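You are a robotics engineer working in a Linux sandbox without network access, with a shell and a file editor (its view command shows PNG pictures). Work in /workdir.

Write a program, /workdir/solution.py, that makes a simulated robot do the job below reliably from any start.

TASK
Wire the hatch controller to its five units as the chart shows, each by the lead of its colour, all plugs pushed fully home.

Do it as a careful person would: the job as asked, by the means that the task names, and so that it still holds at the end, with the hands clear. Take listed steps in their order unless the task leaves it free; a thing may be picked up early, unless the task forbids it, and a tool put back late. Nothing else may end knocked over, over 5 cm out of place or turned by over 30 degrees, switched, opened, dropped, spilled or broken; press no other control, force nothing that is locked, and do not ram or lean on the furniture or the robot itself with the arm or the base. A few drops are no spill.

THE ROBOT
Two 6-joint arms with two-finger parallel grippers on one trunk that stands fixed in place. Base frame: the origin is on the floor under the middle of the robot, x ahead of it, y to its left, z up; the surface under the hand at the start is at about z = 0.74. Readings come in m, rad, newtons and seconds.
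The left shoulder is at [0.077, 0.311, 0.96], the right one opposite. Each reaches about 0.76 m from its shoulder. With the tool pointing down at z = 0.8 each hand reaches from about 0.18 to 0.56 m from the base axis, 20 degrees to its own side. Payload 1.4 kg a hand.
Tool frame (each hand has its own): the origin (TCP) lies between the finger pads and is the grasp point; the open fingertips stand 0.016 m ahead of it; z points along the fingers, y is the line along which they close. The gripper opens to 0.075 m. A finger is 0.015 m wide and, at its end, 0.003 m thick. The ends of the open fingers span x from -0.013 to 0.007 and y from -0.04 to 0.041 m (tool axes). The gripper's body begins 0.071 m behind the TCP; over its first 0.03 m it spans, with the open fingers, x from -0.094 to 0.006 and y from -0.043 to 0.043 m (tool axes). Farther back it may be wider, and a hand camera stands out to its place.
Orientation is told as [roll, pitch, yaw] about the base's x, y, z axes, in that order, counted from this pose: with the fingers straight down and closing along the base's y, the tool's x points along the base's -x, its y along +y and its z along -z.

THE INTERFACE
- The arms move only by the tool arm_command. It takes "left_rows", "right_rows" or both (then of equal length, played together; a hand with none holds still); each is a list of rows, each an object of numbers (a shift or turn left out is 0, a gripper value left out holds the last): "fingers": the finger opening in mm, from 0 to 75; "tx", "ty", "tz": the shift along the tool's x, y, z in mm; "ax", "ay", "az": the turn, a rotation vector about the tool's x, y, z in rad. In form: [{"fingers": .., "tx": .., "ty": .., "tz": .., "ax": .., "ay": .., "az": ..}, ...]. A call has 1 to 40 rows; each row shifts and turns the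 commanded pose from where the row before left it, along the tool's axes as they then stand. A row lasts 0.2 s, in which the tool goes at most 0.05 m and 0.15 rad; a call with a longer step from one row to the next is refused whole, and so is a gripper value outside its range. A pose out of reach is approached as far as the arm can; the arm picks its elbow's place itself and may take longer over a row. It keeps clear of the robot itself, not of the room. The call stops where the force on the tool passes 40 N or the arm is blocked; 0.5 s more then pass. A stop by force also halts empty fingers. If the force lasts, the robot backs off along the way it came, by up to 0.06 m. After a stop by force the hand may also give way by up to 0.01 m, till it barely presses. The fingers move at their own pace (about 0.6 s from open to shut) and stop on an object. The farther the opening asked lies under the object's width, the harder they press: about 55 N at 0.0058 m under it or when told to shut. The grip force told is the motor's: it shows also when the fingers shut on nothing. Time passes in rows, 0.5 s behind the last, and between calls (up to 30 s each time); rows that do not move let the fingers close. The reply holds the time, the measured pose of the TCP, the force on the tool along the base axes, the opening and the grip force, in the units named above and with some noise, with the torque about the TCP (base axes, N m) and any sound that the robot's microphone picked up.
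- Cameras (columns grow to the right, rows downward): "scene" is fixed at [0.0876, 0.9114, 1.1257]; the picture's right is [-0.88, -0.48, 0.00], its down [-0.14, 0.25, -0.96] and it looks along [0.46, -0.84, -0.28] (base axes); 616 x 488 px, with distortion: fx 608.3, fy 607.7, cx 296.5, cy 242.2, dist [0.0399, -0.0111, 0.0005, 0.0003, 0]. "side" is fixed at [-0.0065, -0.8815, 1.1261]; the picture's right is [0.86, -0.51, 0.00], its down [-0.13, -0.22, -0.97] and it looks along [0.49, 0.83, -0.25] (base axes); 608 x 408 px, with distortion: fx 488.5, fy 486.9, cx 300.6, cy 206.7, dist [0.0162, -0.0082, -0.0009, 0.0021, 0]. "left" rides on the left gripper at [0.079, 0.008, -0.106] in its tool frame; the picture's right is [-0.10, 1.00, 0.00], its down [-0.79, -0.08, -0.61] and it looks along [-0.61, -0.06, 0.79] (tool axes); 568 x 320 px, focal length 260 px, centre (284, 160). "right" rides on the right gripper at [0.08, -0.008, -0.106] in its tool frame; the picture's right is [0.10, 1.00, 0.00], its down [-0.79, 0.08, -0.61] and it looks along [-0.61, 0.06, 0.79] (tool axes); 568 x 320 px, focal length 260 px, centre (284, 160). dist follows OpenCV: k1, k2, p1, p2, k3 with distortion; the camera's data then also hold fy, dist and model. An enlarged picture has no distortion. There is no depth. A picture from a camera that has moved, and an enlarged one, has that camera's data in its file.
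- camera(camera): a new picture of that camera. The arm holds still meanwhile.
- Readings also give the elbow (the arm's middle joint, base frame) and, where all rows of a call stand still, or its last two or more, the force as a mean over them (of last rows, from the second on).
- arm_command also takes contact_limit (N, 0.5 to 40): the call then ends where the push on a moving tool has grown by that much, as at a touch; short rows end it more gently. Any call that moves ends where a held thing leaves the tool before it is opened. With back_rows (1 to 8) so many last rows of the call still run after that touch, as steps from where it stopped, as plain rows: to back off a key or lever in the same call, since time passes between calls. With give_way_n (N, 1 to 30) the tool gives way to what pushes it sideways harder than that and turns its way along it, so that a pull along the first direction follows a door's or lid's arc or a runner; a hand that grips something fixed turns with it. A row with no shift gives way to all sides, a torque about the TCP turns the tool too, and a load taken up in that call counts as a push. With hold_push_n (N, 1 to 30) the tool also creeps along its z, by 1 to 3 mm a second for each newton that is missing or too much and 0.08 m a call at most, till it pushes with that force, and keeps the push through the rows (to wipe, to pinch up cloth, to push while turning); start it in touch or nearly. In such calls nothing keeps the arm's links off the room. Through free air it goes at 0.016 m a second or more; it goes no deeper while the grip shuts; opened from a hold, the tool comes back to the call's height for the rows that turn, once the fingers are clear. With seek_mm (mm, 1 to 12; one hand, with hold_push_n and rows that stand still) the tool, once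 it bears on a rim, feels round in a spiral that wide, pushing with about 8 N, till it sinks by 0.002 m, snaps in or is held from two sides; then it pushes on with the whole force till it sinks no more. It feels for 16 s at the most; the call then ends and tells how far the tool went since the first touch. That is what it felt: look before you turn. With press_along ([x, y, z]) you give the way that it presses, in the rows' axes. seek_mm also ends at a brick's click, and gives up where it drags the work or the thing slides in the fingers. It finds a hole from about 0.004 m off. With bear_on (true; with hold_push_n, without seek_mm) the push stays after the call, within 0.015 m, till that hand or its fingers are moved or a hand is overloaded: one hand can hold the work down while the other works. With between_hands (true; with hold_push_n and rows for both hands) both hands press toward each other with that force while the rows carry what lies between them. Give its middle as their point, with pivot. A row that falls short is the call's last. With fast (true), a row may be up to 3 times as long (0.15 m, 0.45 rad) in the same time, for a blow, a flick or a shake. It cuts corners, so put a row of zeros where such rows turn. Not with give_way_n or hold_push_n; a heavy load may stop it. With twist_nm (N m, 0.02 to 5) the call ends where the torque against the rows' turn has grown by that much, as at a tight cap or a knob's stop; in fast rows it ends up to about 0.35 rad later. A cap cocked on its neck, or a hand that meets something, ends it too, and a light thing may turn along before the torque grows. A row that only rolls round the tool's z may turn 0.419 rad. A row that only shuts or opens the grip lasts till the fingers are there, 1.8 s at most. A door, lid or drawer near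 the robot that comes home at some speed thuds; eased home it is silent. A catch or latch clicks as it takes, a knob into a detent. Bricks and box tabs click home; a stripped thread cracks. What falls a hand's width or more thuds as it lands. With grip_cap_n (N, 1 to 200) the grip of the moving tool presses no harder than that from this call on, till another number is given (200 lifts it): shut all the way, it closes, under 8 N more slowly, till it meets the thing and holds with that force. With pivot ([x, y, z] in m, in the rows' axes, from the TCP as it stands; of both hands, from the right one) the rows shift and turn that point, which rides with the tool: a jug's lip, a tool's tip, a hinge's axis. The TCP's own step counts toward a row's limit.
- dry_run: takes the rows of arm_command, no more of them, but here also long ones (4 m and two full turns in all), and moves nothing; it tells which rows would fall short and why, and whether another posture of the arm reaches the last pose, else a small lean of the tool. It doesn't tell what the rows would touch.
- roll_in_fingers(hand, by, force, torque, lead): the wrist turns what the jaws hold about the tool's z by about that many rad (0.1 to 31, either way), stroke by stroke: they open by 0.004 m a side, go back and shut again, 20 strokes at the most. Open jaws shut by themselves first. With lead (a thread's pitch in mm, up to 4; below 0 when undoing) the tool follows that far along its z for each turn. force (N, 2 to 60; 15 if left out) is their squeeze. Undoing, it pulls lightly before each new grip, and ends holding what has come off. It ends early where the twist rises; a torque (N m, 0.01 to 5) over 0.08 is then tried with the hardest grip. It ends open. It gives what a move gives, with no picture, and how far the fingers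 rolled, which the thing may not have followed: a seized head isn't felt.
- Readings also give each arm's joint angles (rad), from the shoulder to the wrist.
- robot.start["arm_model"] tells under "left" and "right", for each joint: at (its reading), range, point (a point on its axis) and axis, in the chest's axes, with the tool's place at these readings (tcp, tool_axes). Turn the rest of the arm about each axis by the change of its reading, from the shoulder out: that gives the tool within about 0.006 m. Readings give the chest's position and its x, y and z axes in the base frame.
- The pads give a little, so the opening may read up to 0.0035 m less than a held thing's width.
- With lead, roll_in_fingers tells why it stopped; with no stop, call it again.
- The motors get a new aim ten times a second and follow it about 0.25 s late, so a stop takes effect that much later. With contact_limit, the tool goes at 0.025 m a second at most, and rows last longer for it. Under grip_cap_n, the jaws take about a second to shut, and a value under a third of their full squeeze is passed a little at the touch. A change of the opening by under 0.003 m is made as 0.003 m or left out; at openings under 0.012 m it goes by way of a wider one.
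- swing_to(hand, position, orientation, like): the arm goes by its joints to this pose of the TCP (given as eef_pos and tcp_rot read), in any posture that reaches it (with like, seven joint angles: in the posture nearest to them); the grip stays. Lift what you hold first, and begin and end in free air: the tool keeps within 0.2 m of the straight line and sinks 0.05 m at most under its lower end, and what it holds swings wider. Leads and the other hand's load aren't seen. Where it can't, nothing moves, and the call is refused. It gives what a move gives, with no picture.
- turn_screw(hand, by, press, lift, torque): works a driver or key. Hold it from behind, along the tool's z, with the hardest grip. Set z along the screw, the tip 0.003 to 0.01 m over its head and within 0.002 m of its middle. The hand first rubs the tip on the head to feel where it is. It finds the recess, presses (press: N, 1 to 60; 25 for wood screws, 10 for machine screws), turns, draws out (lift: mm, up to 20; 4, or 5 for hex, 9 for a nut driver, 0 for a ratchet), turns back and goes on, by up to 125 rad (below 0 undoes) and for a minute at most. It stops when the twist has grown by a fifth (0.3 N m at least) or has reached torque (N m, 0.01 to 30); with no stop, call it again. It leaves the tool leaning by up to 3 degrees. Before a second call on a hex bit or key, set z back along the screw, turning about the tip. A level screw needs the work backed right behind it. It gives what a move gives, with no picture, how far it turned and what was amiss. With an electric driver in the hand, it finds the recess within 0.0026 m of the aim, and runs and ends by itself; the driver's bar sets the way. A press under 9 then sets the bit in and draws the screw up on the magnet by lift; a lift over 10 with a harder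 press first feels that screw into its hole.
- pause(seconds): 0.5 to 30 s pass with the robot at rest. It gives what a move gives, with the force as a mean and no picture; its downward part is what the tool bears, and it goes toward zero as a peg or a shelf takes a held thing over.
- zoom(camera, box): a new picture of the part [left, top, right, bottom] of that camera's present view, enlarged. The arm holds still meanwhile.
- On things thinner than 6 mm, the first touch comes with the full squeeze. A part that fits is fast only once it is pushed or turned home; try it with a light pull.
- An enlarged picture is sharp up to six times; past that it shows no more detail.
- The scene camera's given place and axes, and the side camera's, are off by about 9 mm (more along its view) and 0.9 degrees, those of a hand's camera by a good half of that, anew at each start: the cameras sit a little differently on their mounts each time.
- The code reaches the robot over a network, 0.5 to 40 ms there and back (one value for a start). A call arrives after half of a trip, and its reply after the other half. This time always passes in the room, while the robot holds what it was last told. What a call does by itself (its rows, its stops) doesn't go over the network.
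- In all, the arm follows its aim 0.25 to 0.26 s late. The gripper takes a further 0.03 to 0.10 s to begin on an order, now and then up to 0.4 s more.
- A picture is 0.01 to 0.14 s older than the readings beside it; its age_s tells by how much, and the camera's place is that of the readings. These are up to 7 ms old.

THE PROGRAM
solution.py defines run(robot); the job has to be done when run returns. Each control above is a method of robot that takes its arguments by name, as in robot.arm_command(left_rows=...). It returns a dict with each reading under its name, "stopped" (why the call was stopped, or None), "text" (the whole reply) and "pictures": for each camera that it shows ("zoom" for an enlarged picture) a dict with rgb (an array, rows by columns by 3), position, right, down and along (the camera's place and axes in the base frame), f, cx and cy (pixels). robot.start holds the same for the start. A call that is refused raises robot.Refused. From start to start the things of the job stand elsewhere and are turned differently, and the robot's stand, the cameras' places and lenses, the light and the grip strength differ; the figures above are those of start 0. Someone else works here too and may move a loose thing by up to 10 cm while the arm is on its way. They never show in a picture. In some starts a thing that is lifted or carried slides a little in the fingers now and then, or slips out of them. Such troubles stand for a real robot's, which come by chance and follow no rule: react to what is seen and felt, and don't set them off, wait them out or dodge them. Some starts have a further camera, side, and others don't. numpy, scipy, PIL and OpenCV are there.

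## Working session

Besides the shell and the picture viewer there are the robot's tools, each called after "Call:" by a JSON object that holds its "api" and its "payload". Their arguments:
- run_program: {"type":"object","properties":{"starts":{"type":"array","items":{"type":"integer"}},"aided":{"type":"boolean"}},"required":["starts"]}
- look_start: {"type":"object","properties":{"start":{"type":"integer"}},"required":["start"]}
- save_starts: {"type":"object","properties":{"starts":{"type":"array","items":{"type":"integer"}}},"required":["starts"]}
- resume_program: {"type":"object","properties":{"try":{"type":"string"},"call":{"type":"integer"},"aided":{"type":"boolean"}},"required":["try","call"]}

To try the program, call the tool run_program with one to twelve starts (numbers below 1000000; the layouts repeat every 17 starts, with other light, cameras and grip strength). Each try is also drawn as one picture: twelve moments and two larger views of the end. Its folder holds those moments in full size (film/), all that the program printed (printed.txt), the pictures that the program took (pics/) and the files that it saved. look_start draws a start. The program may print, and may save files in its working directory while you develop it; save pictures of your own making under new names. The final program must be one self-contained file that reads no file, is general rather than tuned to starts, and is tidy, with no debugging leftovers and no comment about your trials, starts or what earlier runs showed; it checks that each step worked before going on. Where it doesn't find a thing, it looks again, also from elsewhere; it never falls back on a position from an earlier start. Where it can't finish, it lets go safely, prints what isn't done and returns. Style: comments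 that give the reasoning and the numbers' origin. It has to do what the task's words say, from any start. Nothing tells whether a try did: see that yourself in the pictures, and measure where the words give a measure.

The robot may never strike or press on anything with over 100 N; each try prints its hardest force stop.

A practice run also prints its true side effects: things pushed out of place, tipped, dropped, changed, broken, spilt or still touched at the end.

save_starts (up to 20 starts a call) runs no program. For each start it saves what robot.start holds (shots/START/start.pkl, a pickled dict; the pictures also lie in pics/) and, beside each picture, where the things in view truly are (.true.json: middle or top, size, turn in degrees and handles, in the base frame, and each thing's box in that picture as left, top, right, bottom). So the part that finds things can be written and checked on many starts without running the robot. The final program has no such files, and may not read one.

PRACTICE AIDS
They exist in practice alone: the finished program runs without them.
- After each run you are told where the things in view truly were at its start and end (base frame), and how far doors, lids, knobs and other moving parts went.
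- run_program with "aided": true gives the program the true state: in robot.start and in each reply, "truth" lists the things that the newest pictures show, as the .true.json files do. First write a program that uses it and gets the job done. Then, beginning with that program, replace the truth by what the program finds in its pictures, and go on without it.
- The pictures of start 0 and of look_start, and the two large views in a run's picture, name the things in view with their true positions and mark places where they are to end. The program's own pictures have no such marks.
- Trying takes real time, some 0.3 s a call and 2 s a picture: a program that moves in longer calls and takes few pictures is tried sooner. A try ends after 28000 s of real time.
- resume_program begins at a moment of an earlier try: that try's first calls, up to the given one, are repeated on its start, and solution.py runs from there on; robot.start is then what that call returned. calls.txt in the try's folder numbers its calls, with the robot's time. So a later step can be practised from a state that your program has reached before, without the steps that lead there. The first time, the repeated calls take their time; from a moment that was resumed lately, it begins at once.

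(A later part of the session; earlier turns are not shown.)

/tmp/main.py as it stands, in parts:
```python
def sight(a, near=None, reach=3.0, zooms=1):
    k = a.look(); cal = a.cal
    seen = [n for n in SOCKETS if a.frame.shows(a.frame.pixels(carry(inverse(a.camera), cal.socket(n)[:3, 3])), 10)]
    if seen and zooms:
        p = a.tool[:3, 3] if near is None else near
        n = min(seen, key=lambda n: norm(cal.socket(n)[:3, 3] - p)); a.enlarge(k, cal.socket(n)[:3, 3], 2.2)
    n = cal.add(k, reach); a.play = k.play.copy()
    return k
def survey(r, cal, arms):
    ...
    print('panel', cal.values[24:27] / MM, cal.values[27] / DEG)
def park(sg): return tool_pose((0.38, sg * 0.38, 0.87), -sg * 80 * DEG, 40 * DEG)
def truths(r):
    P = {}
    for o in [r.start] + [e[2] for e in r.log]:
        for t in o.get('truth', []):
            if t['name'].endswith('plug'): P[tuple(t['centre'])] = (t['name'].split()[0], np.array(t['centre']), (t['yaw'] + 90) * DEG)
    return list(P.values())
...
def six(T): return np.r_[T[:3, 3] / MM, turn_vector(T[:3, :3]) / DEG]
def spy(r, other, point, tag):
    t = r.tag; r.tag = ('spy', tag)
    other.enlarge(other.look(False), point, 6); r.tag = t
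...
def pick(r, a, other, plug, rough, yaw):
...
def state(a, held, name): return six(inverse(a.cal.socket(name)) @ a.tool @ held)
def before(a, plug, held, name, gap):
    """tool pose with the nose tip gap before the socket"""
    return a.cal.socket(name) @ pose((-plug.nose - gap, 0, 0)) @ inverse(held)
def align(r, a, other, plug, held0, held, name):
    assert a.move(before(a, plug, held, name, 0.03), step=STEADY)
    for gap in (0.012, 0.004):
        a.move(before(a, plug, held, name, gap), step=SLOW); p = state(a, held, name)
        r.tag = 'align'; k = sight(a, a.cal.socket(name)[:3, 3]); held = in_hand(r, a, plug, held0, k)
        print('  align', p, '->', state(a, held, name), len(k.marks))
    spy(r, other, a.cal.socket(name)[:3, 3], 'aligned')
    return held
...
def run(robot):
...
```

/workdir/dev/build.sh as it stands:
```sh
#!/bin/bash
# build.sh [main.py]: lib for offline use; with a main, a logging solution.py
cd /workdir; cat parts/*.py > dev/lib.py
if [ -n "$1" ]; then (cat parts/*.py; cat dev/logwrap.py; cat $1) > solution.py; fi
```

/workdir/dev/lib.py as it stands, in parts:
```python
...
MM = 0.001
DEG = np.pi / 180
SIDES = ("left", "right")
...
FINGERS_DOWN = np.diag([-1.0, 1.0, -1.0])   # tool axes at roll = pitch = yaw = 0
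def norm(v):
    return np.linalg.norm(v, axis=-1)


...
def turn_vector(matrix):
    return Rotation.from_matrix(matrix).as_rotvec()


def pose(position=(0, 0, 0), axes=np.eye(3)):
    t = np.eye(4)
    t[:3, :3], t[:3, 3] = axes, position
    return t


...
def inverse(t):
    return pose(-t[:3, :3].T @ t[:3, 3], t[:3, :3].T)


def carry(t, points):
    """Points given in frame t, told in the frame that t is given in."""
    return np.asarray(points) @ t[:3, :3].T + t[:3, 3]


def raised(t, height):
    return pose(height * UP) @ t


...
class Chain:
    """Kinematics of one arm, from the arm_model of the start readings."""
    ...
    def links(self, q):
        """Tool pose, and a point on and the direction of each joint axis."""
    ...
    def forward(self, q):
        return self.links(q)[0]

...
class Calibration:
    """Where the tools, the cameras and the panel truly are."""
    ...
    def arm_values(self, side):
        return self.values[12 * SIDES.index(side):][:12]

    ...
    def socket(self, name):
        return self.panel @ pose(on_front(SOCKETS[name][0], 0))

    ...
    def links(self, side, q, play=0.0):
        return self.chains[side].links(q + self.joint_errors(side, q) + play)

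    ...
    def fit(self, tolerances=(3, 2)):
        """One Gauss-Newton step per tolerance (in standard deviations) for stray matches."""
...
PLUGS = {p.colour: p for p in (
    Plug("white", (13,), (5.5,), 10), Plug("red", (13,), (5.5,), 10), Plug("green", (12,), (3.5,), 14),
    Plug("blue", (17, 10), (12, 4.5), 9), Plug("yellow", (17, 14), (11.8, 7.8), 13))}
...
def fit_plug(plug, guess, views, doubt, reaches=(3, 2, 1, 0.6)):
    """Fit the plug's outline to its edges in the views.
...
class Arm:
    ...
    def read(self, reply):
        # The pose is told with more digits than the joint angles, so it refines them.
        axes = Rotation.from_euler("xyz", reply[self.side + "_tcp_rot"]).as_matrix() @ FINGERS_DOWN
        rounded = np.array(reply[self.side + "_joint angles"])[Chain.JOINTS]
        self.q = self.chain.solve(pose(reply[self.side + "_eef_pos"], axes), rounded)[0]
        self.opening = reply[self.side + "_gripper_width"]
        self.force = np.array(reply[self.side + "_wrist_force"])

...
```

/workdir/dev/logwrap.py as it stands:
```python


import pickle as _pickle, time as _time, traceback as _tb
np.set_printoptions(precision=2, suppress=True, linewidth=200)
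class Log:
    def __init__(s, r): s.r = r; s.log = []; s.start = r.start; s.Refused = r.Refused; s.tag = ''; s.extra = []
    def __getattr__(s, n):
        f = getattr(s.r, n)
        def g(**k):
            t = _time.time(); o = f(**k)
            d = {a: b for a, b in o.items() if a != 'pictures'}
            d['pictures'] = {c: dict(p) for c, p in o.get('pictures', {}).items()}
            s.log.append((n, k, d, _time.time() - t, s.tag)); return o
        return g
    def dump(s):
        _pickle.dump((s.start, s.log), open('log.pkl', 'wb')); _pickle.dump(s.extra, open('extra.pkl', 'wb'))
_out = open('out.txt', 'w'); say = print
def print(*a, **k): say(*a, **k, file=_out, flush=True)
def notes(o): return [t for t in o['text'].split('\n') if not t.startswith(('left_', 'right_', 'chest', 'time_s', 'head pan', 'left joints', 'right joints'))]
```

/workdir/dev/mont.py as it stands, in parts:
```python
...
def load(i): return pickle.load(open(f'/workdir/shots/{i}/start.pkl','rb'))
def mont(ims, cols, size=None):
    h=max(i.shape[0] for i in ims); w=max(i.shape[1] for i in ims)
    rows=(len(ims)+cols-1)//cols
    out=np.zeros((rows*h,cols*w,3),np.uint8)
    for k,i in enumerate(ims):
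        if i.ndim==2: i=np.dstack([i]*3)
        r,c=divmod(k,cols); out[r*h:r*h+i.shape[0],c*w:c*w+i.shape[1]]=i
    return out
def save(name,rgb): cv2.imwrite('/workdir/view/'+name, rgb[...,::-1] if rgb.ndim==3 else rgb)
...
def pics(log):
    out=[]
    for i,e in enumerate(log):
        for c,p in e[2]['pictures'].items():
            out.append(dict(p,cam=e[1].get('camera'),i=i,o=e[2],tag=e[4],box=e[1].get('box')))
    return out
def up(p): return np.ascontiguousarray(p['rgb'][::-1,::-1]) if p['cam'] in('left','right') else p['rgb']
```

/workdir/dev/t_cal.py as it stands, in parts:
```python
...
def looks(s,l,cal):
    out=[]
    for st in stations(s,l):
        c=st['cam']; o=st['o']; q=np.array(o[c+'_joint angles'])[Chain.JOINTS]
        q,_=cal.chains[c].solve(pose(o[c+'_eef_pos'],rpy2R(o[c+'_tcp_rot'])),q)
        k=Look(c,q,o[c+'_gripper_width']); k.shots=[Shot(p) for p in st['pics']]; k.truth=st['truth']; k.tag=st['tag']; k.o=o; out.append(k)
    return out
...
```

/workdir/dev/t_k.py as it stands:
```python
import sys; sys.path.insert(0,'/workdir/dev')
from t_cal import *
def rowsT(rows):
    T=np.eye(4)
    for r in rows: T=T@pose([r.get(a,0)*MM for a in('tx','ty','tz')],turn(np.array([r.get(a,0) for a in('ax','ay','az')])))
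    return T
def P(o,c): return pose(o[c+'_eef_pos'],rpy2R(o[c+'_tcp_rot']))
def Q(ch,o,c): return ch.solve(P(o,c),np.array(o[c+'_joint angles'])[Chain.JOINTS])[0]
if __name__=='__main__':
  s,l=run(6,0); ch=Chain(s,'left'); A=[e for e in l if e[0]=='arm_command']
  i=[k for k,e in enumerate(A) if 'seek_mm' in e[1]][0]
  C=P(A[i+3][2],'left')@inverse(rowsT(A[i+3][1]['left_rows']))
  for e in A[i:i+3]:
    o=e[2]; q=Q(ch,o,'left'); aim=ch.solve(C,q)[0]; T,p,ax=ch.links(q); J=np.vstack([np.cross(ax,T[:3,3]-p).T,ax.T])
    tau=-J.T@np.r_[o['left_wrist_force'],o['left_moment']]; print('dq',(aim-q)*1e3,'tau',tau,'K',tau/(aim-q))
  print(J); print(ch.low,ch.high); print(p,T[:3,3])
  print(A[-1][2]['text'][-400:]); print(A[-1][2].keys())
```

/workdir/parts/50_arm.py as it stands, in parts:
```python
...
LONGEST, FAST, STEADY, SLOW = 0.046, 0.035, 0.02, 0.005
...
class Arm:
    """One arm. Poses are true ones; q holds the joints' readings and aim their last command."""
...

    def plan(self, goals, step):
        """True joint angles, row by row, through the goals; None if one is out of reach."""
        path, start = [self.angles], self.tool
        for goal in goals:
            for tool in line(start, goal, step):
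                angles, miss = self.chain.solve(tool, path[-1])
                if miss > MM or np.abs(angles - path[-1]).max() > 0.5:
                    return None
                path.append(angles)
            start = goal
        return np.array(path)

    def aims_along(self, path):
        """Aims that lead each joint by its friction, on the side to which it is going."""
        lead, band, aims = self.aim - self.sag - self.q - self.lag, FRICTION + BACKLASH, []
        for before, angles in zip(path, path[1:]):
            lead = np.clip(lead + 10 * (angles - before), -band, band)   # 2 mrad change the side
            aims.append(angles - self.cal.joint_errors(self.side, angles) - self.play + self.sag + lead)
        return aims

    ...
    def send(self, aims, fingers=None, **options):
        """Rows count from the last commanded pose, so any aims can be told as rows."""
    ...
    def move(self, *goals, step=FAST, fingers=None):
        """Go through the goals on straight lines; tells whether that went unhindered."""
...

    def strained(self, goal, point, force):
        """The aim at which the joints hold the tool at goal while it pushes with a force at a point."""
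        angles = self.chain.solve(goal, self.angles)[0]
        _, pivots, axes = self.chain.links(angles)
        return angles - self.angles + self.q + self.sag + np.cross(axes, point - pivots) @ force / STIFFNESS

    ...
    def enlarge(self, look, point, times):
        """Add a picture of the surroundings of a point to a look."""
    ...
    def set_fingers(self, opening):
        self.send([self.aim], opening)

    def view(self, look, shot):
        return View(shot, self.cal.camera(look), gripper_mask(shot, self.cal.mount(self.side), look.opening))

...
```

```bash
cd /workdir && tail -5 runs/007_start11/out.txt | cut -c1-150; grep -E "push|after|^[a-z]|  in" runs/007_start0/out.txt | cut -c1-200 | sed "s/'stops so far: .'//"; python3 - <<'EOF'
import sys; sys.path.insert(0,'dev')
from t_cal import *
for st in (0,3):
    s,l=run(7,st); ex=pickle.load(open(f'runs/007_start{st}/extra.pkl','rb')); ch={c:Chain(s,c) for c in SIDES}
    for e in ex:
        if e[0]=='push' and e[2]>=10:
            d=inverse(ch[e[1]].forward(e[4]))@ch[e[1]].forward(e[3]); print(e[2],round(norm(d[:3,3]),3),round(norm(turn_vector(d[:3,:3])),2),end=' | ')
    print()
s,l=run(7,3); P=[p for p in pics(l) if p['tag'] in('held','after') or p['tag'][0]=='spy' or (p['tag']=='align' and p['box'] is None)]
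P=P[-16:]; print([p['tag'] for p in P])
save('a.png',cv2.resize(mont([up(p) for p in P[:9]],3),None,fx=.85,fy=.85,interpolation=cv2.INTER_AREA))
EOF
```

```text
           ~~~~~~~~~~~~^^
Refused: row 1 steps farther than a row can; nothing moved

tips True; left 31; left 17; left 17; left 24; left 25; tips True; right 31; right 26; right 16; right 24; right 25; panel [506.01  14.64 773.87] 1.7446376182885186
white LAMP [0.38 0.25 0.75] 15
  in [-9.85 -0.11  0.22  0.13  0.67 -0.09] [-3.5 -0.6  1.2]
  push 3 [-8.66 -0.21  1.5   0.1   0.27 -0.09] [-0.7  0.4 -1.1] [ -0.  -8. -11. -84.   1.  -2.] []
  push 3 [-8.87  0.64  0.3   0.23  0.17 -0.04] [-6.1  0.3  0.6] [ -2.  -9. -16. -75.  -3.  -1.] []
  push 3 [-8.58 -0.24  0.69  0.24  0.12 -0.15] [-4.3  1.   0.1] [  2.  -6. -20. -74.  -3.  -1.] []
  push 3 [-8.11  2.7   0.54  0.27  0.12  0.29] [-6.1  0.5  1. ] [  1.  -8. -18. -74.  -4.  -2.] []
  push 6 [-7.15  1.2   1.18  0.26 -0.11  0.11] [-4.8  0.6 -0.2] [   2.  -13.  -36. -141.   -5.   -2.] []
  push 10 [-5.47  0.65  2.15  0.33 -0.44 -0.08] [-12.5   1.   -3.5] [   1.  -19.  -59. -231.   -6.    0.] []
  push 14 [-6.    0.63  0.41  0.32  0.13 -0.07] [ 0.4 -0.9 -3.8] [0. 0. 0. 0. 0. 0.] [, 'stopped in row 2 (left hand): the arm was blocked; the commanded pose is now the measured one'
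  push 0 [-5.55  0.56  0.6   0.33 -0.08 -0.03] [ 0.9  1.  -0.8] [ 0. -4.  1.  1. -3. -1.] []
  after [-4.8   0.31  0.32  0.07  0.   -0.24] 0.94
green port 2 [ 0.37 -0.2   0.75] 15
  in [-13.2    0.48   0.88  -0.01   0.06   0.25] [-6.2 -6.2  0.2]
  push 3 [-11.56   0.04   0.74   0.1   -0.1   -0.09] [-4.7 -2.5 -0.4] [-11.  -2. -26. -47.  29.   5.] []
  push 3 [-9.75 -1.98  0.33  0.18 -0.15 -0.37] [-0.6  2.3 -1.7] [-12.   0. -32. -42.  29.   4.] []
  push 6 [-7.08 -2.15  0.48 -0.04 -0.44 -0.65] [-2.7  2.1 -0.7] [-22.  -5. -42. -95.  52.   0.] []
  push 10 [-1.46 -2.78  0.43  0.18 -1.05 -1.05] [-14.5  -5.   -3.5] [ -36.  -13.  -58. -152.   88.   -2.] []
  push 14 [ 1.36 -3.37  0.41 -0.2  -1.14 -0.68] [-20.7  -7.4  -1.9] [ -58.  -11.  -88. -217.  124.    3.] []
  push 18 [ 6.89 -3.85  0.81  0.25 -1.79 -1.32] [-23.3  -5.5  -1.8] [ -70.  -20. -100. -275.  161.   -2.] ['heard: snap', ]
  push 22 [ 1.29 -2.86  0.07  0.88  0.14  0.04] [-3.8 -4.  -1.5] [0. 0. 0. 0. 0. 0.] [, 'stopped in row 2 (right hand): the arm was blocked; the commanded pose is now the measured one
  push 0 [-0.17  1.37 -0.43  0.   -0.27 -0.13] [-4.5 -3.7  1.1] [ -2.  -1. -15.   8. -10.   3.] []
  after [ 0.14  0.07 -0.26 -0.02 -0.06 -0.44] 0.99
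blue READER [ 0.41 -0.02  0.74] 3
  in [-10.87  -0.35   6.43  -0.21  -1.1   -0.89] [-4.3  0.4  1.1]
  push 3 [-9.74 -0.76  7.13 -0.2  -1.39 -0.84] [0.5 0.5 0.3] [ -7.  20. -58. -20. -23. -17.] []
  push 3 [-9.73 -0.94  7.14 -0.25 -1.39 -0.7 ] [-1.5  0.6 -0.4] [ -7.  23. -64. -17. -22. -14.] []
  push 3 [-9.81 -2.54  6.95 -0.07 -1.38 -0.79] [-4.3 -0.2 -0.6] [ -6.  23. -64. -17. -17. -12.] []
  push 3 [-9.77  5.27  6.97  0.63 -1.34  0.11] [-2.9  0.2 -0.3] [ -8.  23. -63. -18.  -5. -17.] []
  push 6 [-8.73  4.64  7.57  0.55 -1.63  0.16] [-2.9  0.9  0.2] [-12.  16. -79. -83.  -5. -14.] []
  push 10 [-7.71  4.34  8.15  0.53 -1.86  0.14] [-11.2   0.2  -0.6] [ -12.   10. -104. -172.   -4.  -14.] []
  push 14 [-6.19  4.11  8.79  0.48 -2.03  0.08] [-17.9   0.6  -1.8] [ -13.    2. -126. -263.   -5.  -14.] []
  push 18 [-17.46   4.09   3.44   0.47   0.52   0.17] [-1.9  0.2 -0.8] [0. 0. 0. 0. 0. 0.] [, 'stopped in row 2 (right hand): the arm was blocked; the commanded pose is now the measur
  push 0 [-10.49   2.24   6.9    0.5   -1.12   0.15] [-1.8  1.2  1. ] [-2.  4. -0. 28. -3. -9.] []
  after [0. 0. 0. 0. 0. 0.] 0.0
10 0.092 0.31 | 14 0.0 0.0 | 10 0.074 0.25 | 14 0.106 0.36 | 18 0.133 0.45 | 22 0.0 0.0 | 10 0.089 0.27 | 14 0.125 0.39 | 18 0.0 0.0 | 
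10 0.091 0.31 | 14 0.0 0.0 | 10 0.071 0.24 | 14 0.104 0.35 | 18 0.13 0.45 | 22 0.159 0.56 | 26 0.0 0.0 | 10 0.099 0.32 | 14 0.0 0.0 | 
[('spy', 'lifted'), 'align', 'held', 'align', 'held', ('spy', 'aligned'), ('spy', 'in'), 'held', ('spy', 'pushed'), 'held', 'held', 'held', 'held', 'held', 'after', ('spy', 'after')]
```

View /workdir/view/a.png

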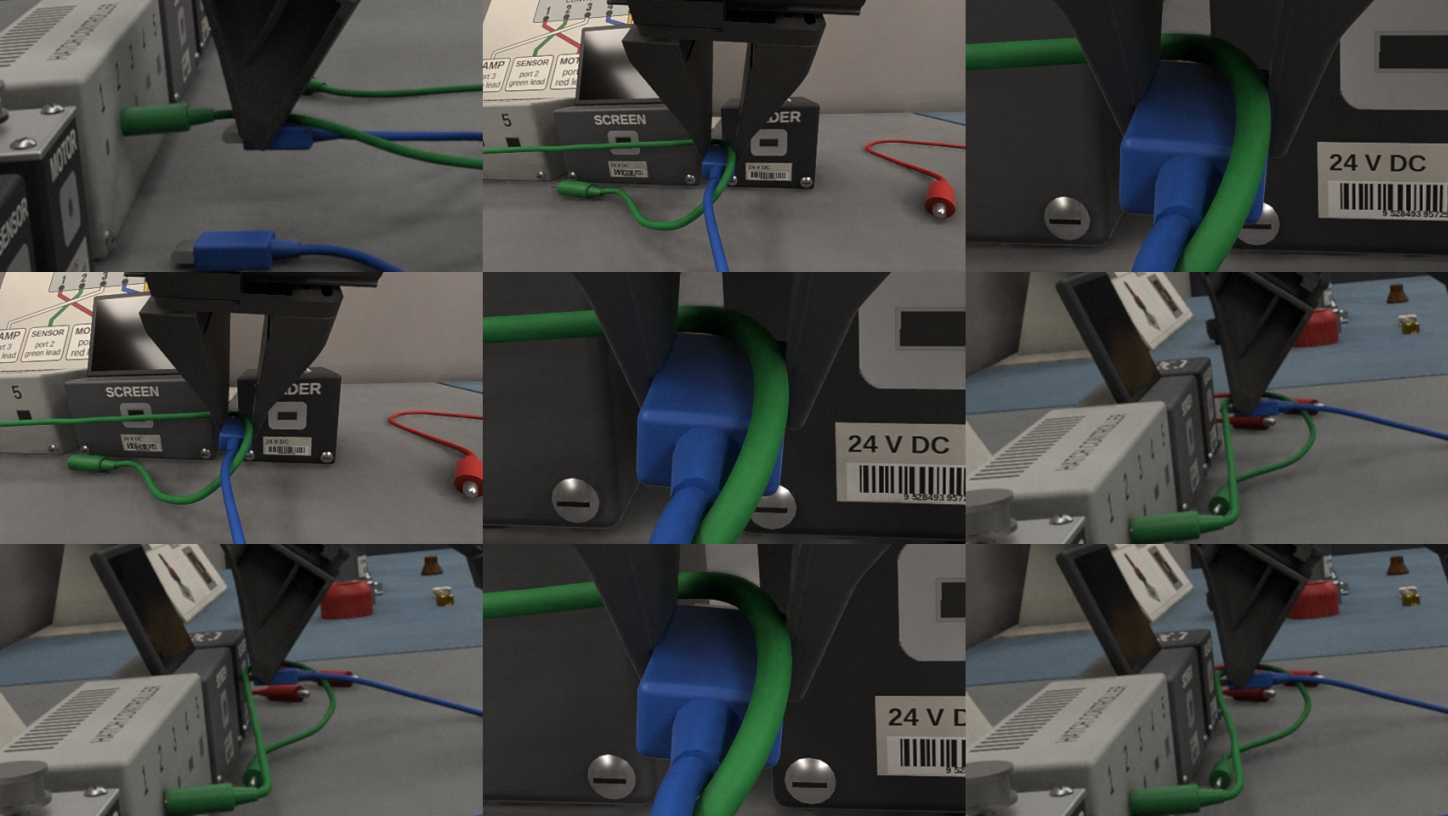

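```bash
cd /workdir
python3 - <<'EOF'
import sys; sys.path.insert(0,'dev')
from t_k import *
np.set_printoptions(precision=1)
X=[];Y=[]
for st in (0,3):
    s,l=run(7,st); ex=pickle.load(open(f'runs/007_start{st}/extra.pkl','rb')); ch={c:Chain(s,c) for c in SIDES}
    A=[e for e in l if e[0]=='arm_command']
    print([(len(list(b[1].values())[0]),round(b[2]['time_s']-a[2]['time_s'],1),int(bool(b[2]['stopped']))) for a,b in zip(A,A[1:]) if b[4]=='push'][:18])
    for e in ex:
        if e[0]=='push' and norm(e[3]-e[4])>0:
            T,p,ax=ch[e[1]].links(e[4]); J=np.vstack([np.cross(ax,T[:3,3]-p).T,ax.T]); X.append(e[3]-e[4]); Y.append(-J.T@np.r_[e[5],e[6]])
        if e[0]=='fine' and st==3:
            r=e[1]; print('want',(r['want']-r['a0'])*1e3,'dq',(r['q1']-r['q0'])*1e3,'true',(r['a1']-r['a0'])*1e3,'lead',(r['aim1']-r['q1'])*1e3,r['err'])
    E=np.array([e[1]['err'] for e in ex if e[0]=='fine']); print('rms',np.sqrt((E**2).mean(0)))
X=np.array(X);Y=np.array(Y); print([np.polyfit(X[:,j],Y[:,j],1).round(1) for j in range(6)])
s,l=run(7,11); print(open('runs/007_start11/out.txt').read()[:900])
EOF
```

```text
[(2, 0.9, 0), (12, 3.1, 0), (12, 3.0, 0), (12, 3.1, 0), (2, 1.0, 0), (2, 0.9, 0), (2, 1.4, 1), (2, 0.9, 0), (12, 3.0, 0), (2, 1.2, 0), (2, 0.9, 0), (2, 0.9, 0), (2, 0.9, 0), (2, 1.7, 1), (2, 0.9, 0), (12, 3.1, 0), (12, 3.0, 0), (12, 3.0, 0)]
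rms [1.3 0.9 1.2]
[(2, 1.0, 0), (12, 3.2, 0), (12, 3.0, 0), (12, 3.0, 0), (2, 0.9, 0), (2, 0.9, 0), (2, 1.4, 1), (2, 0.9, 0), (2, 1.0, 0), (2, 1.0, 0), (2, 0.9, 0), (2, 0.9, 0), (2, 0.9, 0), (2, 1.5, 1), (2, 0.9, 0), (12, 3.0, 0), (12, 3.1, 0), (12, 3.0, 0)]
want [ 0.1 -4.  -4.1  9.  -2.6 -7.6] dq [-0.  -6.5 -5.9 12.3 -0.5 -4.4] true [-0.9 -6.4 -4.9 12.8 -0.8 -4. ] lead [ -4.2 -12.1  -8.8   0.2  -9.4  -9.6] [-0.   0.5  0.7]
want [ 3.3  2.8  0.8 -4.1 -0.5 -1.5] dq [ 11.5   1.    1.  -14.8  -4.4  -3.3] true [  6.9   0.3   1.5 -15.6  -4.6  -2.7] lead [ 0.3 11.2 -0.8 -3.6 -3.4 -5.9] [ 2.5 -2.4  1.8]
want [-5.2  6.3  1.6  5.4  3.4 -0. ] dq [-12.5   6.4   8.2   6.4   5.2  -3. ] true [-7.2  6.8  8.3  6.   4.4 -2.3] lead [-3.   9.3  4.8  2.7  7.  -3.2] [-2.9  1.4 -1.9]
want [-1.8 -1.1 -5.5 -1.4 -2.9 -0.9] dq [-2.1 -0.3 -4.  -5.  -7.7 -6.1] true [-2.2 -0.4 -3.5 -4.4 -5.4 -6.4] lead [ -4.2  -2.8 -12.1  -8.4  -4.7  -2.5] [-0.3  0.  -0.5]
want [ 2.2  2.4 -1.2 -0.7  3.5  7.2] dq [ 8.2  0.5 -1.6 -3.   6.7 10.2] true [ 3.6  0.3 -1.  -2.8  4.9 10.1] lead [  3.5  11.3 -10.3 -12.1   5.6   3.3] [ 0.7 -0.5  0.9]
want [-3.1 -2.5 -0.2  6.5 -2.2 -4.1] dq [-7.1 -7.  -6.7 13.6 -6.6 -7.9] true [-2.9 -7.  -6.2 14.  -5.9 -7.6] lead [-5.3 -9.2 -4.2 -3.4 -5.  -5.1] [ 1.5 -0.8  2.4]
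want [ 2.8  2.9  5.1 -4.7  5.3  6.1] dq [ 13.1   0.2  14.8 -16.2  11.9  11.3] true [  7.7  -0.2  14.8 -16.9  10.4  10.7] lead [-0.9 12.1  1.7 -2.8  2.2 -0.1] [-0.9 -1.1 -0.2]
want [-4.8  5.8 -9.   8.8 -5.1 -4.5] dq [-5.6  5.6 -9.5 10.3 -3.9 -4.3] true [-0.7  5.3 -9.2  9.9 -1.9 -3.6] lead [ -8.5   9.5 -10.1   2.1 -10.7  -9.1] [-0.2 -1.1  0.2]
want [-3.1  0.9  0.5 -1.7 -2.6  0. ] dq [-5.5  2.2 -1.6 -8.8 -7.6 -7.2] true [-6.   2.2 -1.2 -8.6 -7.8 -6.8] lead [-3.7  8.1 -3.2 -7.2 -2.3 -1.6] [2.1 0.2 0.6]
want [ 2.2 -0.3  2.3  5.3  4.9  6.3] dq [10.7 -0.8  7.8 10.9 10.8  9.1] true [ 6.6 -0.6  8.  10.6  9.5  9.5] lead [-0.7  6.   5.9 -1.9  2.9  2.3] [-3.6 -0.5 -1.7]
want [ 2.1 -6.5  7.7 -4.  -0.8  3.1] dq [ 6.8 -2.3  8.7 -9.4 -1.4  7.3] true [ 1.6 -0.4  7.9 -9.9 -0.2  6.5] lead [  5.7 -25.1  16.6  -9.7 -13.3   4.2] [ 0.3  0.  -2.3]
want [-1.  -7.4  2.5  3.7 -1.4 -5.3] dq [-5.9 -2.7  8.7  5.2 -6.5 -8.4] true [-0.3 -3.5  8.5  5.8 -6.8 -8.3] lead [  0.2 -25.7  11.4   1.6  -8.7  -2.5] [-3.3 -1.5 -3.7]
want [-0.  -0.1 -6.9 -4.8  5.6  3.5] dq [-0.1  0.  -9.9 -4.8  7.   7.9] true [-0.5 -0.6 -9.6 -3.7  5.7  6.8] lead [ -0.2 -21.   -1.4 -15.1   0.9   4. ] [0.8 0.5 0.9]
want [ 2.5  3.2 -2.1  1.8  0.8 -1.2] dq [ 6.3 -0.4  0.6 -1.4  2.5 -6. ] true [ 0.7 -0.1  0.5 -2.1  2.5 -3.6] lead [ 6.6  6.6 -7.2  5.7 -1.5 -0.8] [ 1.  -0.7  1.1]
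want [ 0.7  4.   0.7 -0.6 -2.3  1.2] dq [ 1.5  5.4 -0.   1.8 -3.   4.4] true [ 2.5  5.5 -0.2  1.4 -0.9  3.6] lead [  4.7   1.5   0.2  -2.6 -15.2   5.2] [-0.7  0.3 -0.5]
want [-1.  -3.2 -2.   2.9 -1.1 -1.6] dq [-5.6  0.1 -7.1  9.3 -2.9 -9.2] true [-0.4  0.2 -6.8 10.2 -2.4 -8.2] lead [ -0.8 -24.3   0.6  -3.3 -12.    2. ] [-0.7 -0.2 -0.8]
want [-2.4 -7.   8.3 -7.9  0.5  4.9] dq [ -3.7  -3.2  13.3 -17.    0.7   4. ] true [ -4.   -2.7  13.2 -17.   -0.    2.1] lead [ -2.3 -24.8  12.6  -6.   -7.1   9.4] [-0.  -1.  -2.6]
want [ 1.5 -2.5 -4.1  6.4  0.5  2.7] dq [ 5.1 -0.9  2.8  3.4 -0.2  4.4] true [-0.3 -1.1  2.8  3.1 -0.7  5.3] lead [  6.8 -22.7 -11.4   6.   -1.9   6.7] [-1.2 -1.8 -2.3]
want [ 1.  -1.9 -5.3  2.   0.9 -3.4] dq [-0.5  0.5 -9.2  9.5  1.9 -6. ] true [ 0.6  0.1 -9.2 10.5  2.8 -4.2] lead [  7.  -23.5  -0.5  -4.6   0.8  -2.9] [-0.3 -1.  -0.4]
want [ 0.7 -1.   3.6 -9.2 -1.8  1.2] dq [ 2.3 -1.   2.  -8.2  0.3  4.7] true [ 1.1 -0.7  1.8 -9.7 -1.6  1.4] lead [  4.4 -21.   19.2 -16.1 -18.    4.9] [0.5 0.7 0.4]
rms [1.6 1.  1.6]
[array([75.7,  0.1]), array([64.6, -1.2]), array([62.5,  0. ]), array([15.1, -0.1]), array([9.4, 0.1]), array([6.3, 0. ])]
tips True; left 31; left 16; left 17; left 26; left 22; tips True; right 29; right 18; right 16; right 22; right 20; panel [456.06  -8.63 772.74] -1.3380152568541424
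white LAMP [0.41 0.19 0.75] 0
  loc [424.4  181.48 741.15   0.08  -0.54  -9.36] 0.29 36 dz -2.09 0
 None or self.send(self.aims_along(path), fingers)["stopped"]:
                       ~~~~~~~~~^^^^^^^^^^^^^^^^^^^^^^^^^^^^^^^^
  File "solution.py", line 857, in send
    reply = self.robot.arm_command(**{self.side + "_rows": rows}, **options)
  File "solution.py", line 940, in g
    t = _time.time(); o = f(**k)
                          ~^^^^^
           ~~~~~~~~~~~~^^
Refused: row 1 steps farther than a row can; nothing moved
```

```bash
cd /workdir && tail -7 runs/007_start11/calls.txt | cut -c1-400; python3 - <<'EOF'
import sys; sys.path.insert(0,'dev')
from t_k import *
s,l=run(7,11); P=pics(l)[-3:]
e=[e for e in l if e[0]=='arm_command'][-1]; print([t for t in e[2]['text'].split('\n') if not t.startswith(('right_','chest'))])
s,l=run(7,0); P+=[p for p in pics(l) if p['tag'] in('held','after') or p['tag'][0]=='spy' or (p['tag']=='align' and p['box'] is None)][-13:-10]
save('a.png',cv2.resize(mont([up(p) for p in P],3),None,fx=.85,fy=.85,interpolation=cv2.INTER_AREA))
for st in (0,3):
  s,l=run(7,st)
  R=[[max(norm(rowsT([r])[:3,3])/.05,norm(turn_vector(rowsT([r])[:3,:3]))/.15) for r in list(e[1].values())[0]] for e in l if e[0]=='arm_command']
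  print(max(r[0] for r in R),max(max(r) for r in R))
EOF
```

```text
54 44.6 s zoom
55 44.6 s zoom
56 48.5 s arm_command
57 49.2 s arm_command
58 49.2 s camera
59 49.3 s zoom
60 49.3 s zoom
['time_s: 49.2', 'left_eef_pos: [0.3514, 0.4241, 0.8821]', 'left_tcp_rot: [0.028, -0.723, -1.325]', 'left_wrist_force: [-1.7, -2.3, -0.3]', 'left_moment: [-0.02, 0.0, 0.01]', 'left_gripper_width: 0.0253', 'left_grasp_force: 0.0', 'left_joint angles: [-0.635, 0.394, 0.0, 1.81, 1.229, 0.899, -2.051]', 'left_elbow: [0.1579, 0.3721, 1.2041]', 'left hand out of reach, approached as far as the arm can: row 1 (row 1: joint 6 at its end (1 is at the shoulder); short by 0.035 m and 0.052 rad)', "left joints allow a turn about the tool's z of: [0.0, -4.189]"]
0.6041205703248477 0.7626814468188934
0.6120350767164627 0.8045514672788362
```

View /workdir/view/a.png

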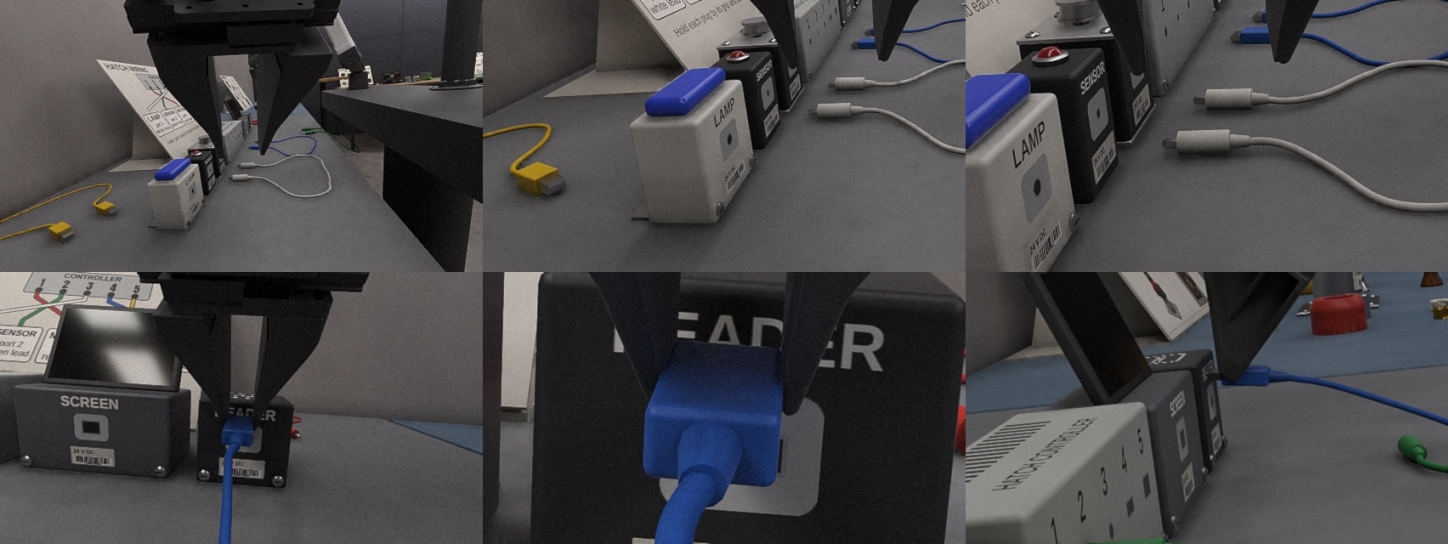

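```bash
cd /workdir && python3 - <<'EOF'
p='/workdir/parts/50_arm.py'; s=open(p).read()
s=s.replace("if miss > MM or np.abs(angles - path[-1]).max() > 0.5:","if miss > MM or np.abs(angles - path[-1]).max() > 0.5 or self.room(angles) < least:")
s=s.replace("        path, start = [self.angles], self.tool\n","        path, start = [self.angles], self.tool\n        least = min(self.room(self.angles) - 0.01, 0.06)\n")
s=s.replace('''    def plan(self''','''    def room(self, angles):
        """How far (rad) the nearest joint's reading is from the end of its range."""
        q = angles - self.cal.arm_values(self.side)[:6]
        return min((q - self.chain.low).min(), (self.chain.high - q).min())

    def plan(self''')
s=s.replace("lead + 10 * (angles - before), -band, band)   # 2 mrad change the side","lead + 3 * (angles - before), np.minimum(lead, -band), np.maximum(lead, band))\n            lead = np.where(np.abs(angles - before) > 0.005, np.clip(lead, -band, band), lead)")
s=s.replace('''    def strained(self''','''    def resume(self):
        tool = self.chain.forward(self.q)
        turned = Rotation.from_matrix(tool[:3, :3] @ FINGERS_DOWN).as_euler("xyz")
        self.aim = self.q.copy()
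        reply = self.robot.swing_to(hand=self.side, position=tool[:3, 3].tolist(), orientation=turned.tolist())
        self.read(reply)
        return reply

    def strained(self''')
open(p,'w').write(s)
p='/workdir/dev/exp_common.py'; s=open(p).read()
s=s.replace("-sg * 80 * DEG, 40 * DEG","-sg * 68 * DEG, 40 * DEG")
open(p,'w').write(s)
EOF
cat > dev/exp3.py <<'EOF'
def push(r, a, plug, held, name, F, x, **opt):
    S = a.cal.socket(name); G = S @ pose((x, 0, 0)) @ inverse(held); t = r.log[-1][2]['time_s']
    o = a.send([a.strained(G, S[:3, 3], S[:3, 0] * F)], **opt); print('  push', F, state(a, held, name), a.force, np.round((a.aim - a.q) * 1e3), round(o['time_s'] - t, 1), notes(o))
    return o
def seen(r, a, held, name):
    play = a.play; k = sight(a, a.cal.socket(name)[:3, 3], 6); s = state(a, held, name); a.cal.looks.remove(k); a.cal.fit(); a.play = play; return s
def run(robot):
    r = Log(robot); rng = np.random.default_rng(int(r.start['left_eef_pos'][2] * 1e4))
    try:
        cal = Calibration(r.start); arms = [Arm(r, cal, s) for s in SIDES]
        survey(r, cal, arms); P = truths(r)
        for n, (i, col, name) in enumerate([(1, 'blue', 'READER'), (0, 'white', 'LAMP')]):
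            a, other, plug = arms[i], arms[1 - i], PLUGS[col]
            if n == 1: assert other.move(raised(other.tool, 0.05), park(-1), fingers=0.075)
            c, p, y = max([v for v in P if v[0] == col], key=lambda v: v[1][1] * (-1 if n == 0 else 1)); print(col, name, p, round(y / DEG))
            held0, held = pick(r, a, other, plug, p, y)
            held = align(r, a, other, plug, held0, held, name); r.tag = 'push'
            for t in range(12):
                off = np.r_[0, rng.uniform(-1.5, 1.5, 2)] * MM * (t < 7 and n == 0)
                a.move(pose(off) @ before(a, plug, held, name, 0.012), step=SLOW)
                a.move(pose(off) @ before(a, plug, held, name, 0.001), step=SLOW); s0 = seen(r, a, held, name)
                a.move(pose(off) @ before(a, plug, held, name, -0.005), step=SLOW); s1 = seen(r, a, held, name)
                S = cal.socket(name); a.send([a.strained(a.tool, S[:3, 3], S[:3, 0] * 5)]); s2 = seen(r, a, held, name)
                print('  try', off[1:] / MM, s0[:3], s1[:3], s2[:3])
                if (t >= 7 or n) and s2[0] * MM + plug.nose > 0.001: break
                a.send([a.strained(a.tool, S[:3, 3], S[:3, 0] * 0)])
            for F in np.arange(7.5, 26, 2.5):
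                o = push(r, a, plug, held, name, F, state(a, held, name)[0] * MM + 0.001)
                if o['stopped'] or 'heard' in o['text'] or norm(a.force) > 34: break
            if o['stopped']:
                for t in range(3):
                    o = a.send([a.aim] * 10, hold_push_n=26, press_along=[-1, 0, 0.25]); print('  hold', state(a, held, name), a.force, o['time_s'], notes(o))
                    if o['stopped'] or 'heard' in o['text']: break
            else: push(r, a, plug, held, name, 0, -0.0005)
            spy(r, other, cal.socket(name)[:3, 3], 'pushed')
            for b in arms:
                t = r.log[-1][2]['time_s']; q = b.q
                try: o = b.resume(); print('  resume', round(o['time_s'] - t, 1), (b.q - q) * 1e3, b.force, notes(o))
                except r.Refused as e: print('  refused', e)
            a.send([a.q + a.sag]); a.set_fingers(plug.width + 0.012); print('  open', state(a, held, name), a.force)
            G = pose((-0.002, 0, 0.04)) @ a.tool; a.move(G, step=STEADY); print('  off', (a.tool[:3, 3] - G[:3, 3]) / MM)
            k = sight(a); r.tag = 'after'; v = a.view(k, a.enlarge(k, carry(cal.socket(name), plug.middle), 4)); r.extra.append(('after', col, len(r.log) - 1, a.camera, cal.socket(name), a.tool, a.opening))
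            T, sup, cnt = fit_plug(plug, cal.socket(name), [v], [.005, .0003, .0002, .01, .01, .01]); print('  after', six(inverse(cal.socket(name)) @ T), round(sup, 2))
            spy(r, other, cal.socket(name)[:3, 3], 'after')
        r.extra.append(('cal', cal.values.copy()))
    except Exception: print(_tb.format_exc()[-600:]); say('EXC')
    finally: r.dump()
EOF
cat dev/exp_common.py dev/exp3.py > /tmp/main.py; dev/build.sh /tmp/main.py; cd /tmp && python3 -c "import sys; sys.path.insert(0,'/workdir'); import solution"
```

```text
(no output)
```

Call:
{"api": "run_program", "payload": {"starts": [0,11], "aided": true}}

```text
start 0: the program ran to its end; ended at 108 s after 168 calls; force stops 0; side effects: wire blue b is still touched; picture: runs/008_start0/film.png
truly, at the start (base frame, m): red lead middle [0.741, -0.307, 0.743]; red plug middle [0.621, -0.303, 0.746], turned 119.0 degrees; red plug middle [0.65, -0.356, 0.746], turned 119.0 degrees; green lead middle [0.275, -0.258, 0.742]; green plug middle [0.371, -0.203, 0.746], turned -75.0 degrees; green plug middle [0.386, -0.26, 0.746], turned -75.0 degrees; white lead middle [0.287, 0.197, 0.742]; white plug middle [0.376, 0.253, 0.746], turned -75.0 degrees; white plug middle [0.395, 0.197, 0.746], turned -74.0 degrees; yellow lead middle [0.736, 0.397, 0.743]; yellow plug middle [0.633, 0.437, 0.747], turned 84.0 degrees; yellow plug middle [0.627, 0.378, 0.747], turned 84.0 degrees; blue lead middle [0.299, 0.0, 0.742]; blue plug middle [0.399, 0.035, 0.745], turned -84.0 degrees; blue plug middle [0.407, -0.023, 0.745], turned -87.0 degrees
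truly, at the end (base frame, m): red lead middle [0.741, -0.307, 0.743]; red plug middle [0.621, -0.303, 0.746], turned 119.0 degrees; red plug middle [0.65, -0.356, 0.746], turned 119.0 degrees; green lead middle [0.275, -0.259, 0.742]; green plug middle [0.371, -0.203, 0.746], turned -75.0 degrees; green plug middle [0.386, -0.26, 0.746], turned -75.0 degrees; white lead middle [0.287, 0.197, 0.742]; white plug middle [0.376, 0.253, 0.746], turned -75.0 degrees; white plug middle [0.395, 0.197, 0.746], turned -74.0 degrees; yellow lead middle [0.736, 0.397, 0.743]; yellow plug middle [0.633, 0.437, 0.747], turned 84.0 degrees; yellow plug middle [0.627, 0.378, 0.747], turned 84.0 degrees; blue lead middle [0.353, -0.192, 0.75]; blue plug middle [0.394, 0.007, 0.745], turned -6.0 degrees; blue plug middle [0.482, -0.295, 0.778], turned -90.0 degrees; wiring chart middle [0.719, -0.014, 0.873], turned -87.0 degrees
EXC

start 11: the program ran to its end; ended at 111 s after 168 calls; force stops 0; side effects: wire blue b is still touched; picture: runs/008_start11/film.png
truly, at the start (base frame, m): red lead middle [0.559, -0.415, 0.743]; red plug middle [0.451, -0.402, 0.746], turned 99.0 degrees; red plug middle [0.46, -0.461, 0.746], turned 99.0 degrees; green lead middle [0.15, -0.187, 0.714]; green plug middle [0.249, -0.147, 0.747], turned -86.0 degrees; green plug middle [0.254, -0.208, 0.746], turned -86.0 degrees; white lead middle [0.301, 0.16, 0.743]; white plug middle [0.409, 0.189, 0.746], turned -90.0 degrees; white plug middle [0.405, 0.126, 0.746], turned -93.0 degrees; yellow lead middle [0.719, 0.285, 0.743]; yellow plug middle [0.63, 0.351, 0.747], turned 69.0 degrees; yellow plug middle [0.608, 0.295, 0.747], turned 69.0 degrees; blue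 lead middle [0.296, -0.033, 0.742]; blue plug middle [0.403, -0.018, 0.745], turned -97.0 degrees; blue plug middle [0.392, -0.076, 0.745], turned -99.0 degrees; wiring chart middle [0.672, -0.093, 0.873], turned -88.0 degrees
truly, at the end (base frame, m): red lead middle [0.559, -0.415, 0.743]; red plug middle [0.451, -0.402, 0.746], turned 99.0 degrees; red plug middle [0.46, -0.461, 0.746], turned 99.0 degrees; green plug middle [0.237, -0.165, 0.746], turned -105.0 degrees; green plug middle [0.255, -0.213, 0.746], turned -90.0 degrees; white lead middle [0.301, 0.16, 0.743]; white plug middle [0.409, 0.189, 0.746], turned -90.0 degrees; white plug middle [0.405, 0.126, 0.746], turned -93.0 degrees; yellow lead middle [0.719, 0.285, 0.743]; yellow plug middle [0.63, 0.351, 0.747], turned 69.0 degrees; yellow plug middle [0.608, 0.295, 0.747], turned 69.0 degrees; blue lead middle [0.32, -0.195, 0.748]; blue plug middle [0.405, -0.024, 0.745], turned -31.0 degrees; blue plug middle [0.432, -0.294, 0.778], turned -90.0 degrees; wiring chart middle [0.672, -0.093, 0.873], turned -88.0 degrees
EXC
```

```bash
cd /workdir && for s in 0 11; do grep -v -E "held|loc|align|tips" runs/008_start$s/out.txt | cut -c1-200; done
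```

```text
blue READER [ 0.41 -0.02  0.74] 3
  at grasp [-1.69 -0.03 -0.02] [-1.2 -1.3  4.2]
  width 15.699999999999998 55.6
  try [1.42 1.45] [-9.18  3.17  3.83] [-9.15  3.61  0.05] [-8.87  3.63 -0.  ]
  try [ 0.13 -0.55] [-9.15  1.55  1.78] [-9.08  1.64 -1.82] [-8.84  1.63 -1.82]
  try [-0.19  0.63] [-9.24  0.16  3.44] [-8.89  0.09 -1.59] [-7.68  0.05  0.31]
  try [0.69 0.59] [-9.32  2.18  3.71] [-9.02  2.2  -0.14] [-8.89  2.17 -0.2 ]
  try [ 0.2  -0.48] [-9.15  1.38  2.01] [-8.08 -0.18  0.39] [-7.78 -0.17  0.43]
  try [0.72 1.42] [-9.44  1.84  2.64] [-9.14  1.83 -0.41] [-8.89  1.81 -0.53]
  try [-0.83 -0.87] [-12.37   0.05  -2.8 ] [-8.32  0.12  0.53] [-7.9   0.13  0.47]
  try [0. 0.] [-9.14  1.08  2.88] [-8.46  0.87 -1.25] [-6.99  0.42  0.42]
Traceback (most recent call last):
  File "solution.py", line 1075, in run
  File "solution.py", line 1049, in push
KeyError: 'time_s'

blue READER [ 0.39 -0.08  0.74] -9
  at grasp [ 0.45 -0.78  0.26] [0.2 0.  1.8]
  width 15.8 56.9
  try [-0.72  1.13] [-9.51 -0.92  1.34] [-8.31 -0.92  0.1 ] [-7.93 -0.9   0.29]
  try [-0.08  1.38] [-10.15   0.21   1.46] [-8.28  0.22  0.15] [-7.6   0.24  0.21]
  try [ 0.64 -0.65] [-8.76  0.75 -0.12] [-7.63  0.78  0.02] [-7.28  0.65  0.14]
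  try [0.51 0.7 ] [-9.19  0.64  0.53] [-7.8   0.63  0.04] [-7.26  0.6   0.14]
  try [0.62 0.7 ] [-9.62  0.56 -0.37] [-7.83  0.5   0.04] [-7.46  0.49  0.22]
  try [-0.26  0.9 ] [-8.41 -0.05  1.81] [-7.86 -0.09  0.27] [-7.51 -0.13  0.39]
  try [0.83 0.39] [-8.64  1.73  1.36] [-7.99  0.97  0.1 ] [-7.69  0.74  0.2 ]
  try [ 0. -0.] [-8.53  0.63 -0.03] [-7.5   0.56  0.09] [-7.37  0.51  0.28]
Traceback (most recent call last):
  File "solution.py", line 1075, in run
  File "solution.py", line 1049, in push
KeyError: 'time_s'
```

```bash
cd /workdir
sed -i "s/t = r.log\[-1\]\[2\]\['time_s'\]/t = now(r)/; s/\* (t < 7 and n == 0)/* 0/; s/if (t >= 7 or n) and s2\[0\] \* MM + plug.nose > 0.001/if s2[0] * MM + plug.nose > (0.0007 if n == 0 else 0.0012)/; s/a.move(pose(off) @ before(a, plug, held, name, 0.001), step=SLOW); s0/a.move(pose(off) @ before(a, plug, held, name, 0.003), step=SLOW); sag = a.sag.copy(); s0/; s/s1 = seen(r, a, held, name)/s1 = seen(r, a, held, name); a.sag = sag/" dev/exp3.py; echo "def now(r): return [e[2]['time_s'] for e in r.log if 'time_s' in e[2]][-1]" >> dev/exp_common.py;  cat dev/exp_common.py dev/exp3.py > /tmp/main.py; dev/build.sh /tmp/main.py
```

```text
(no output)
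```

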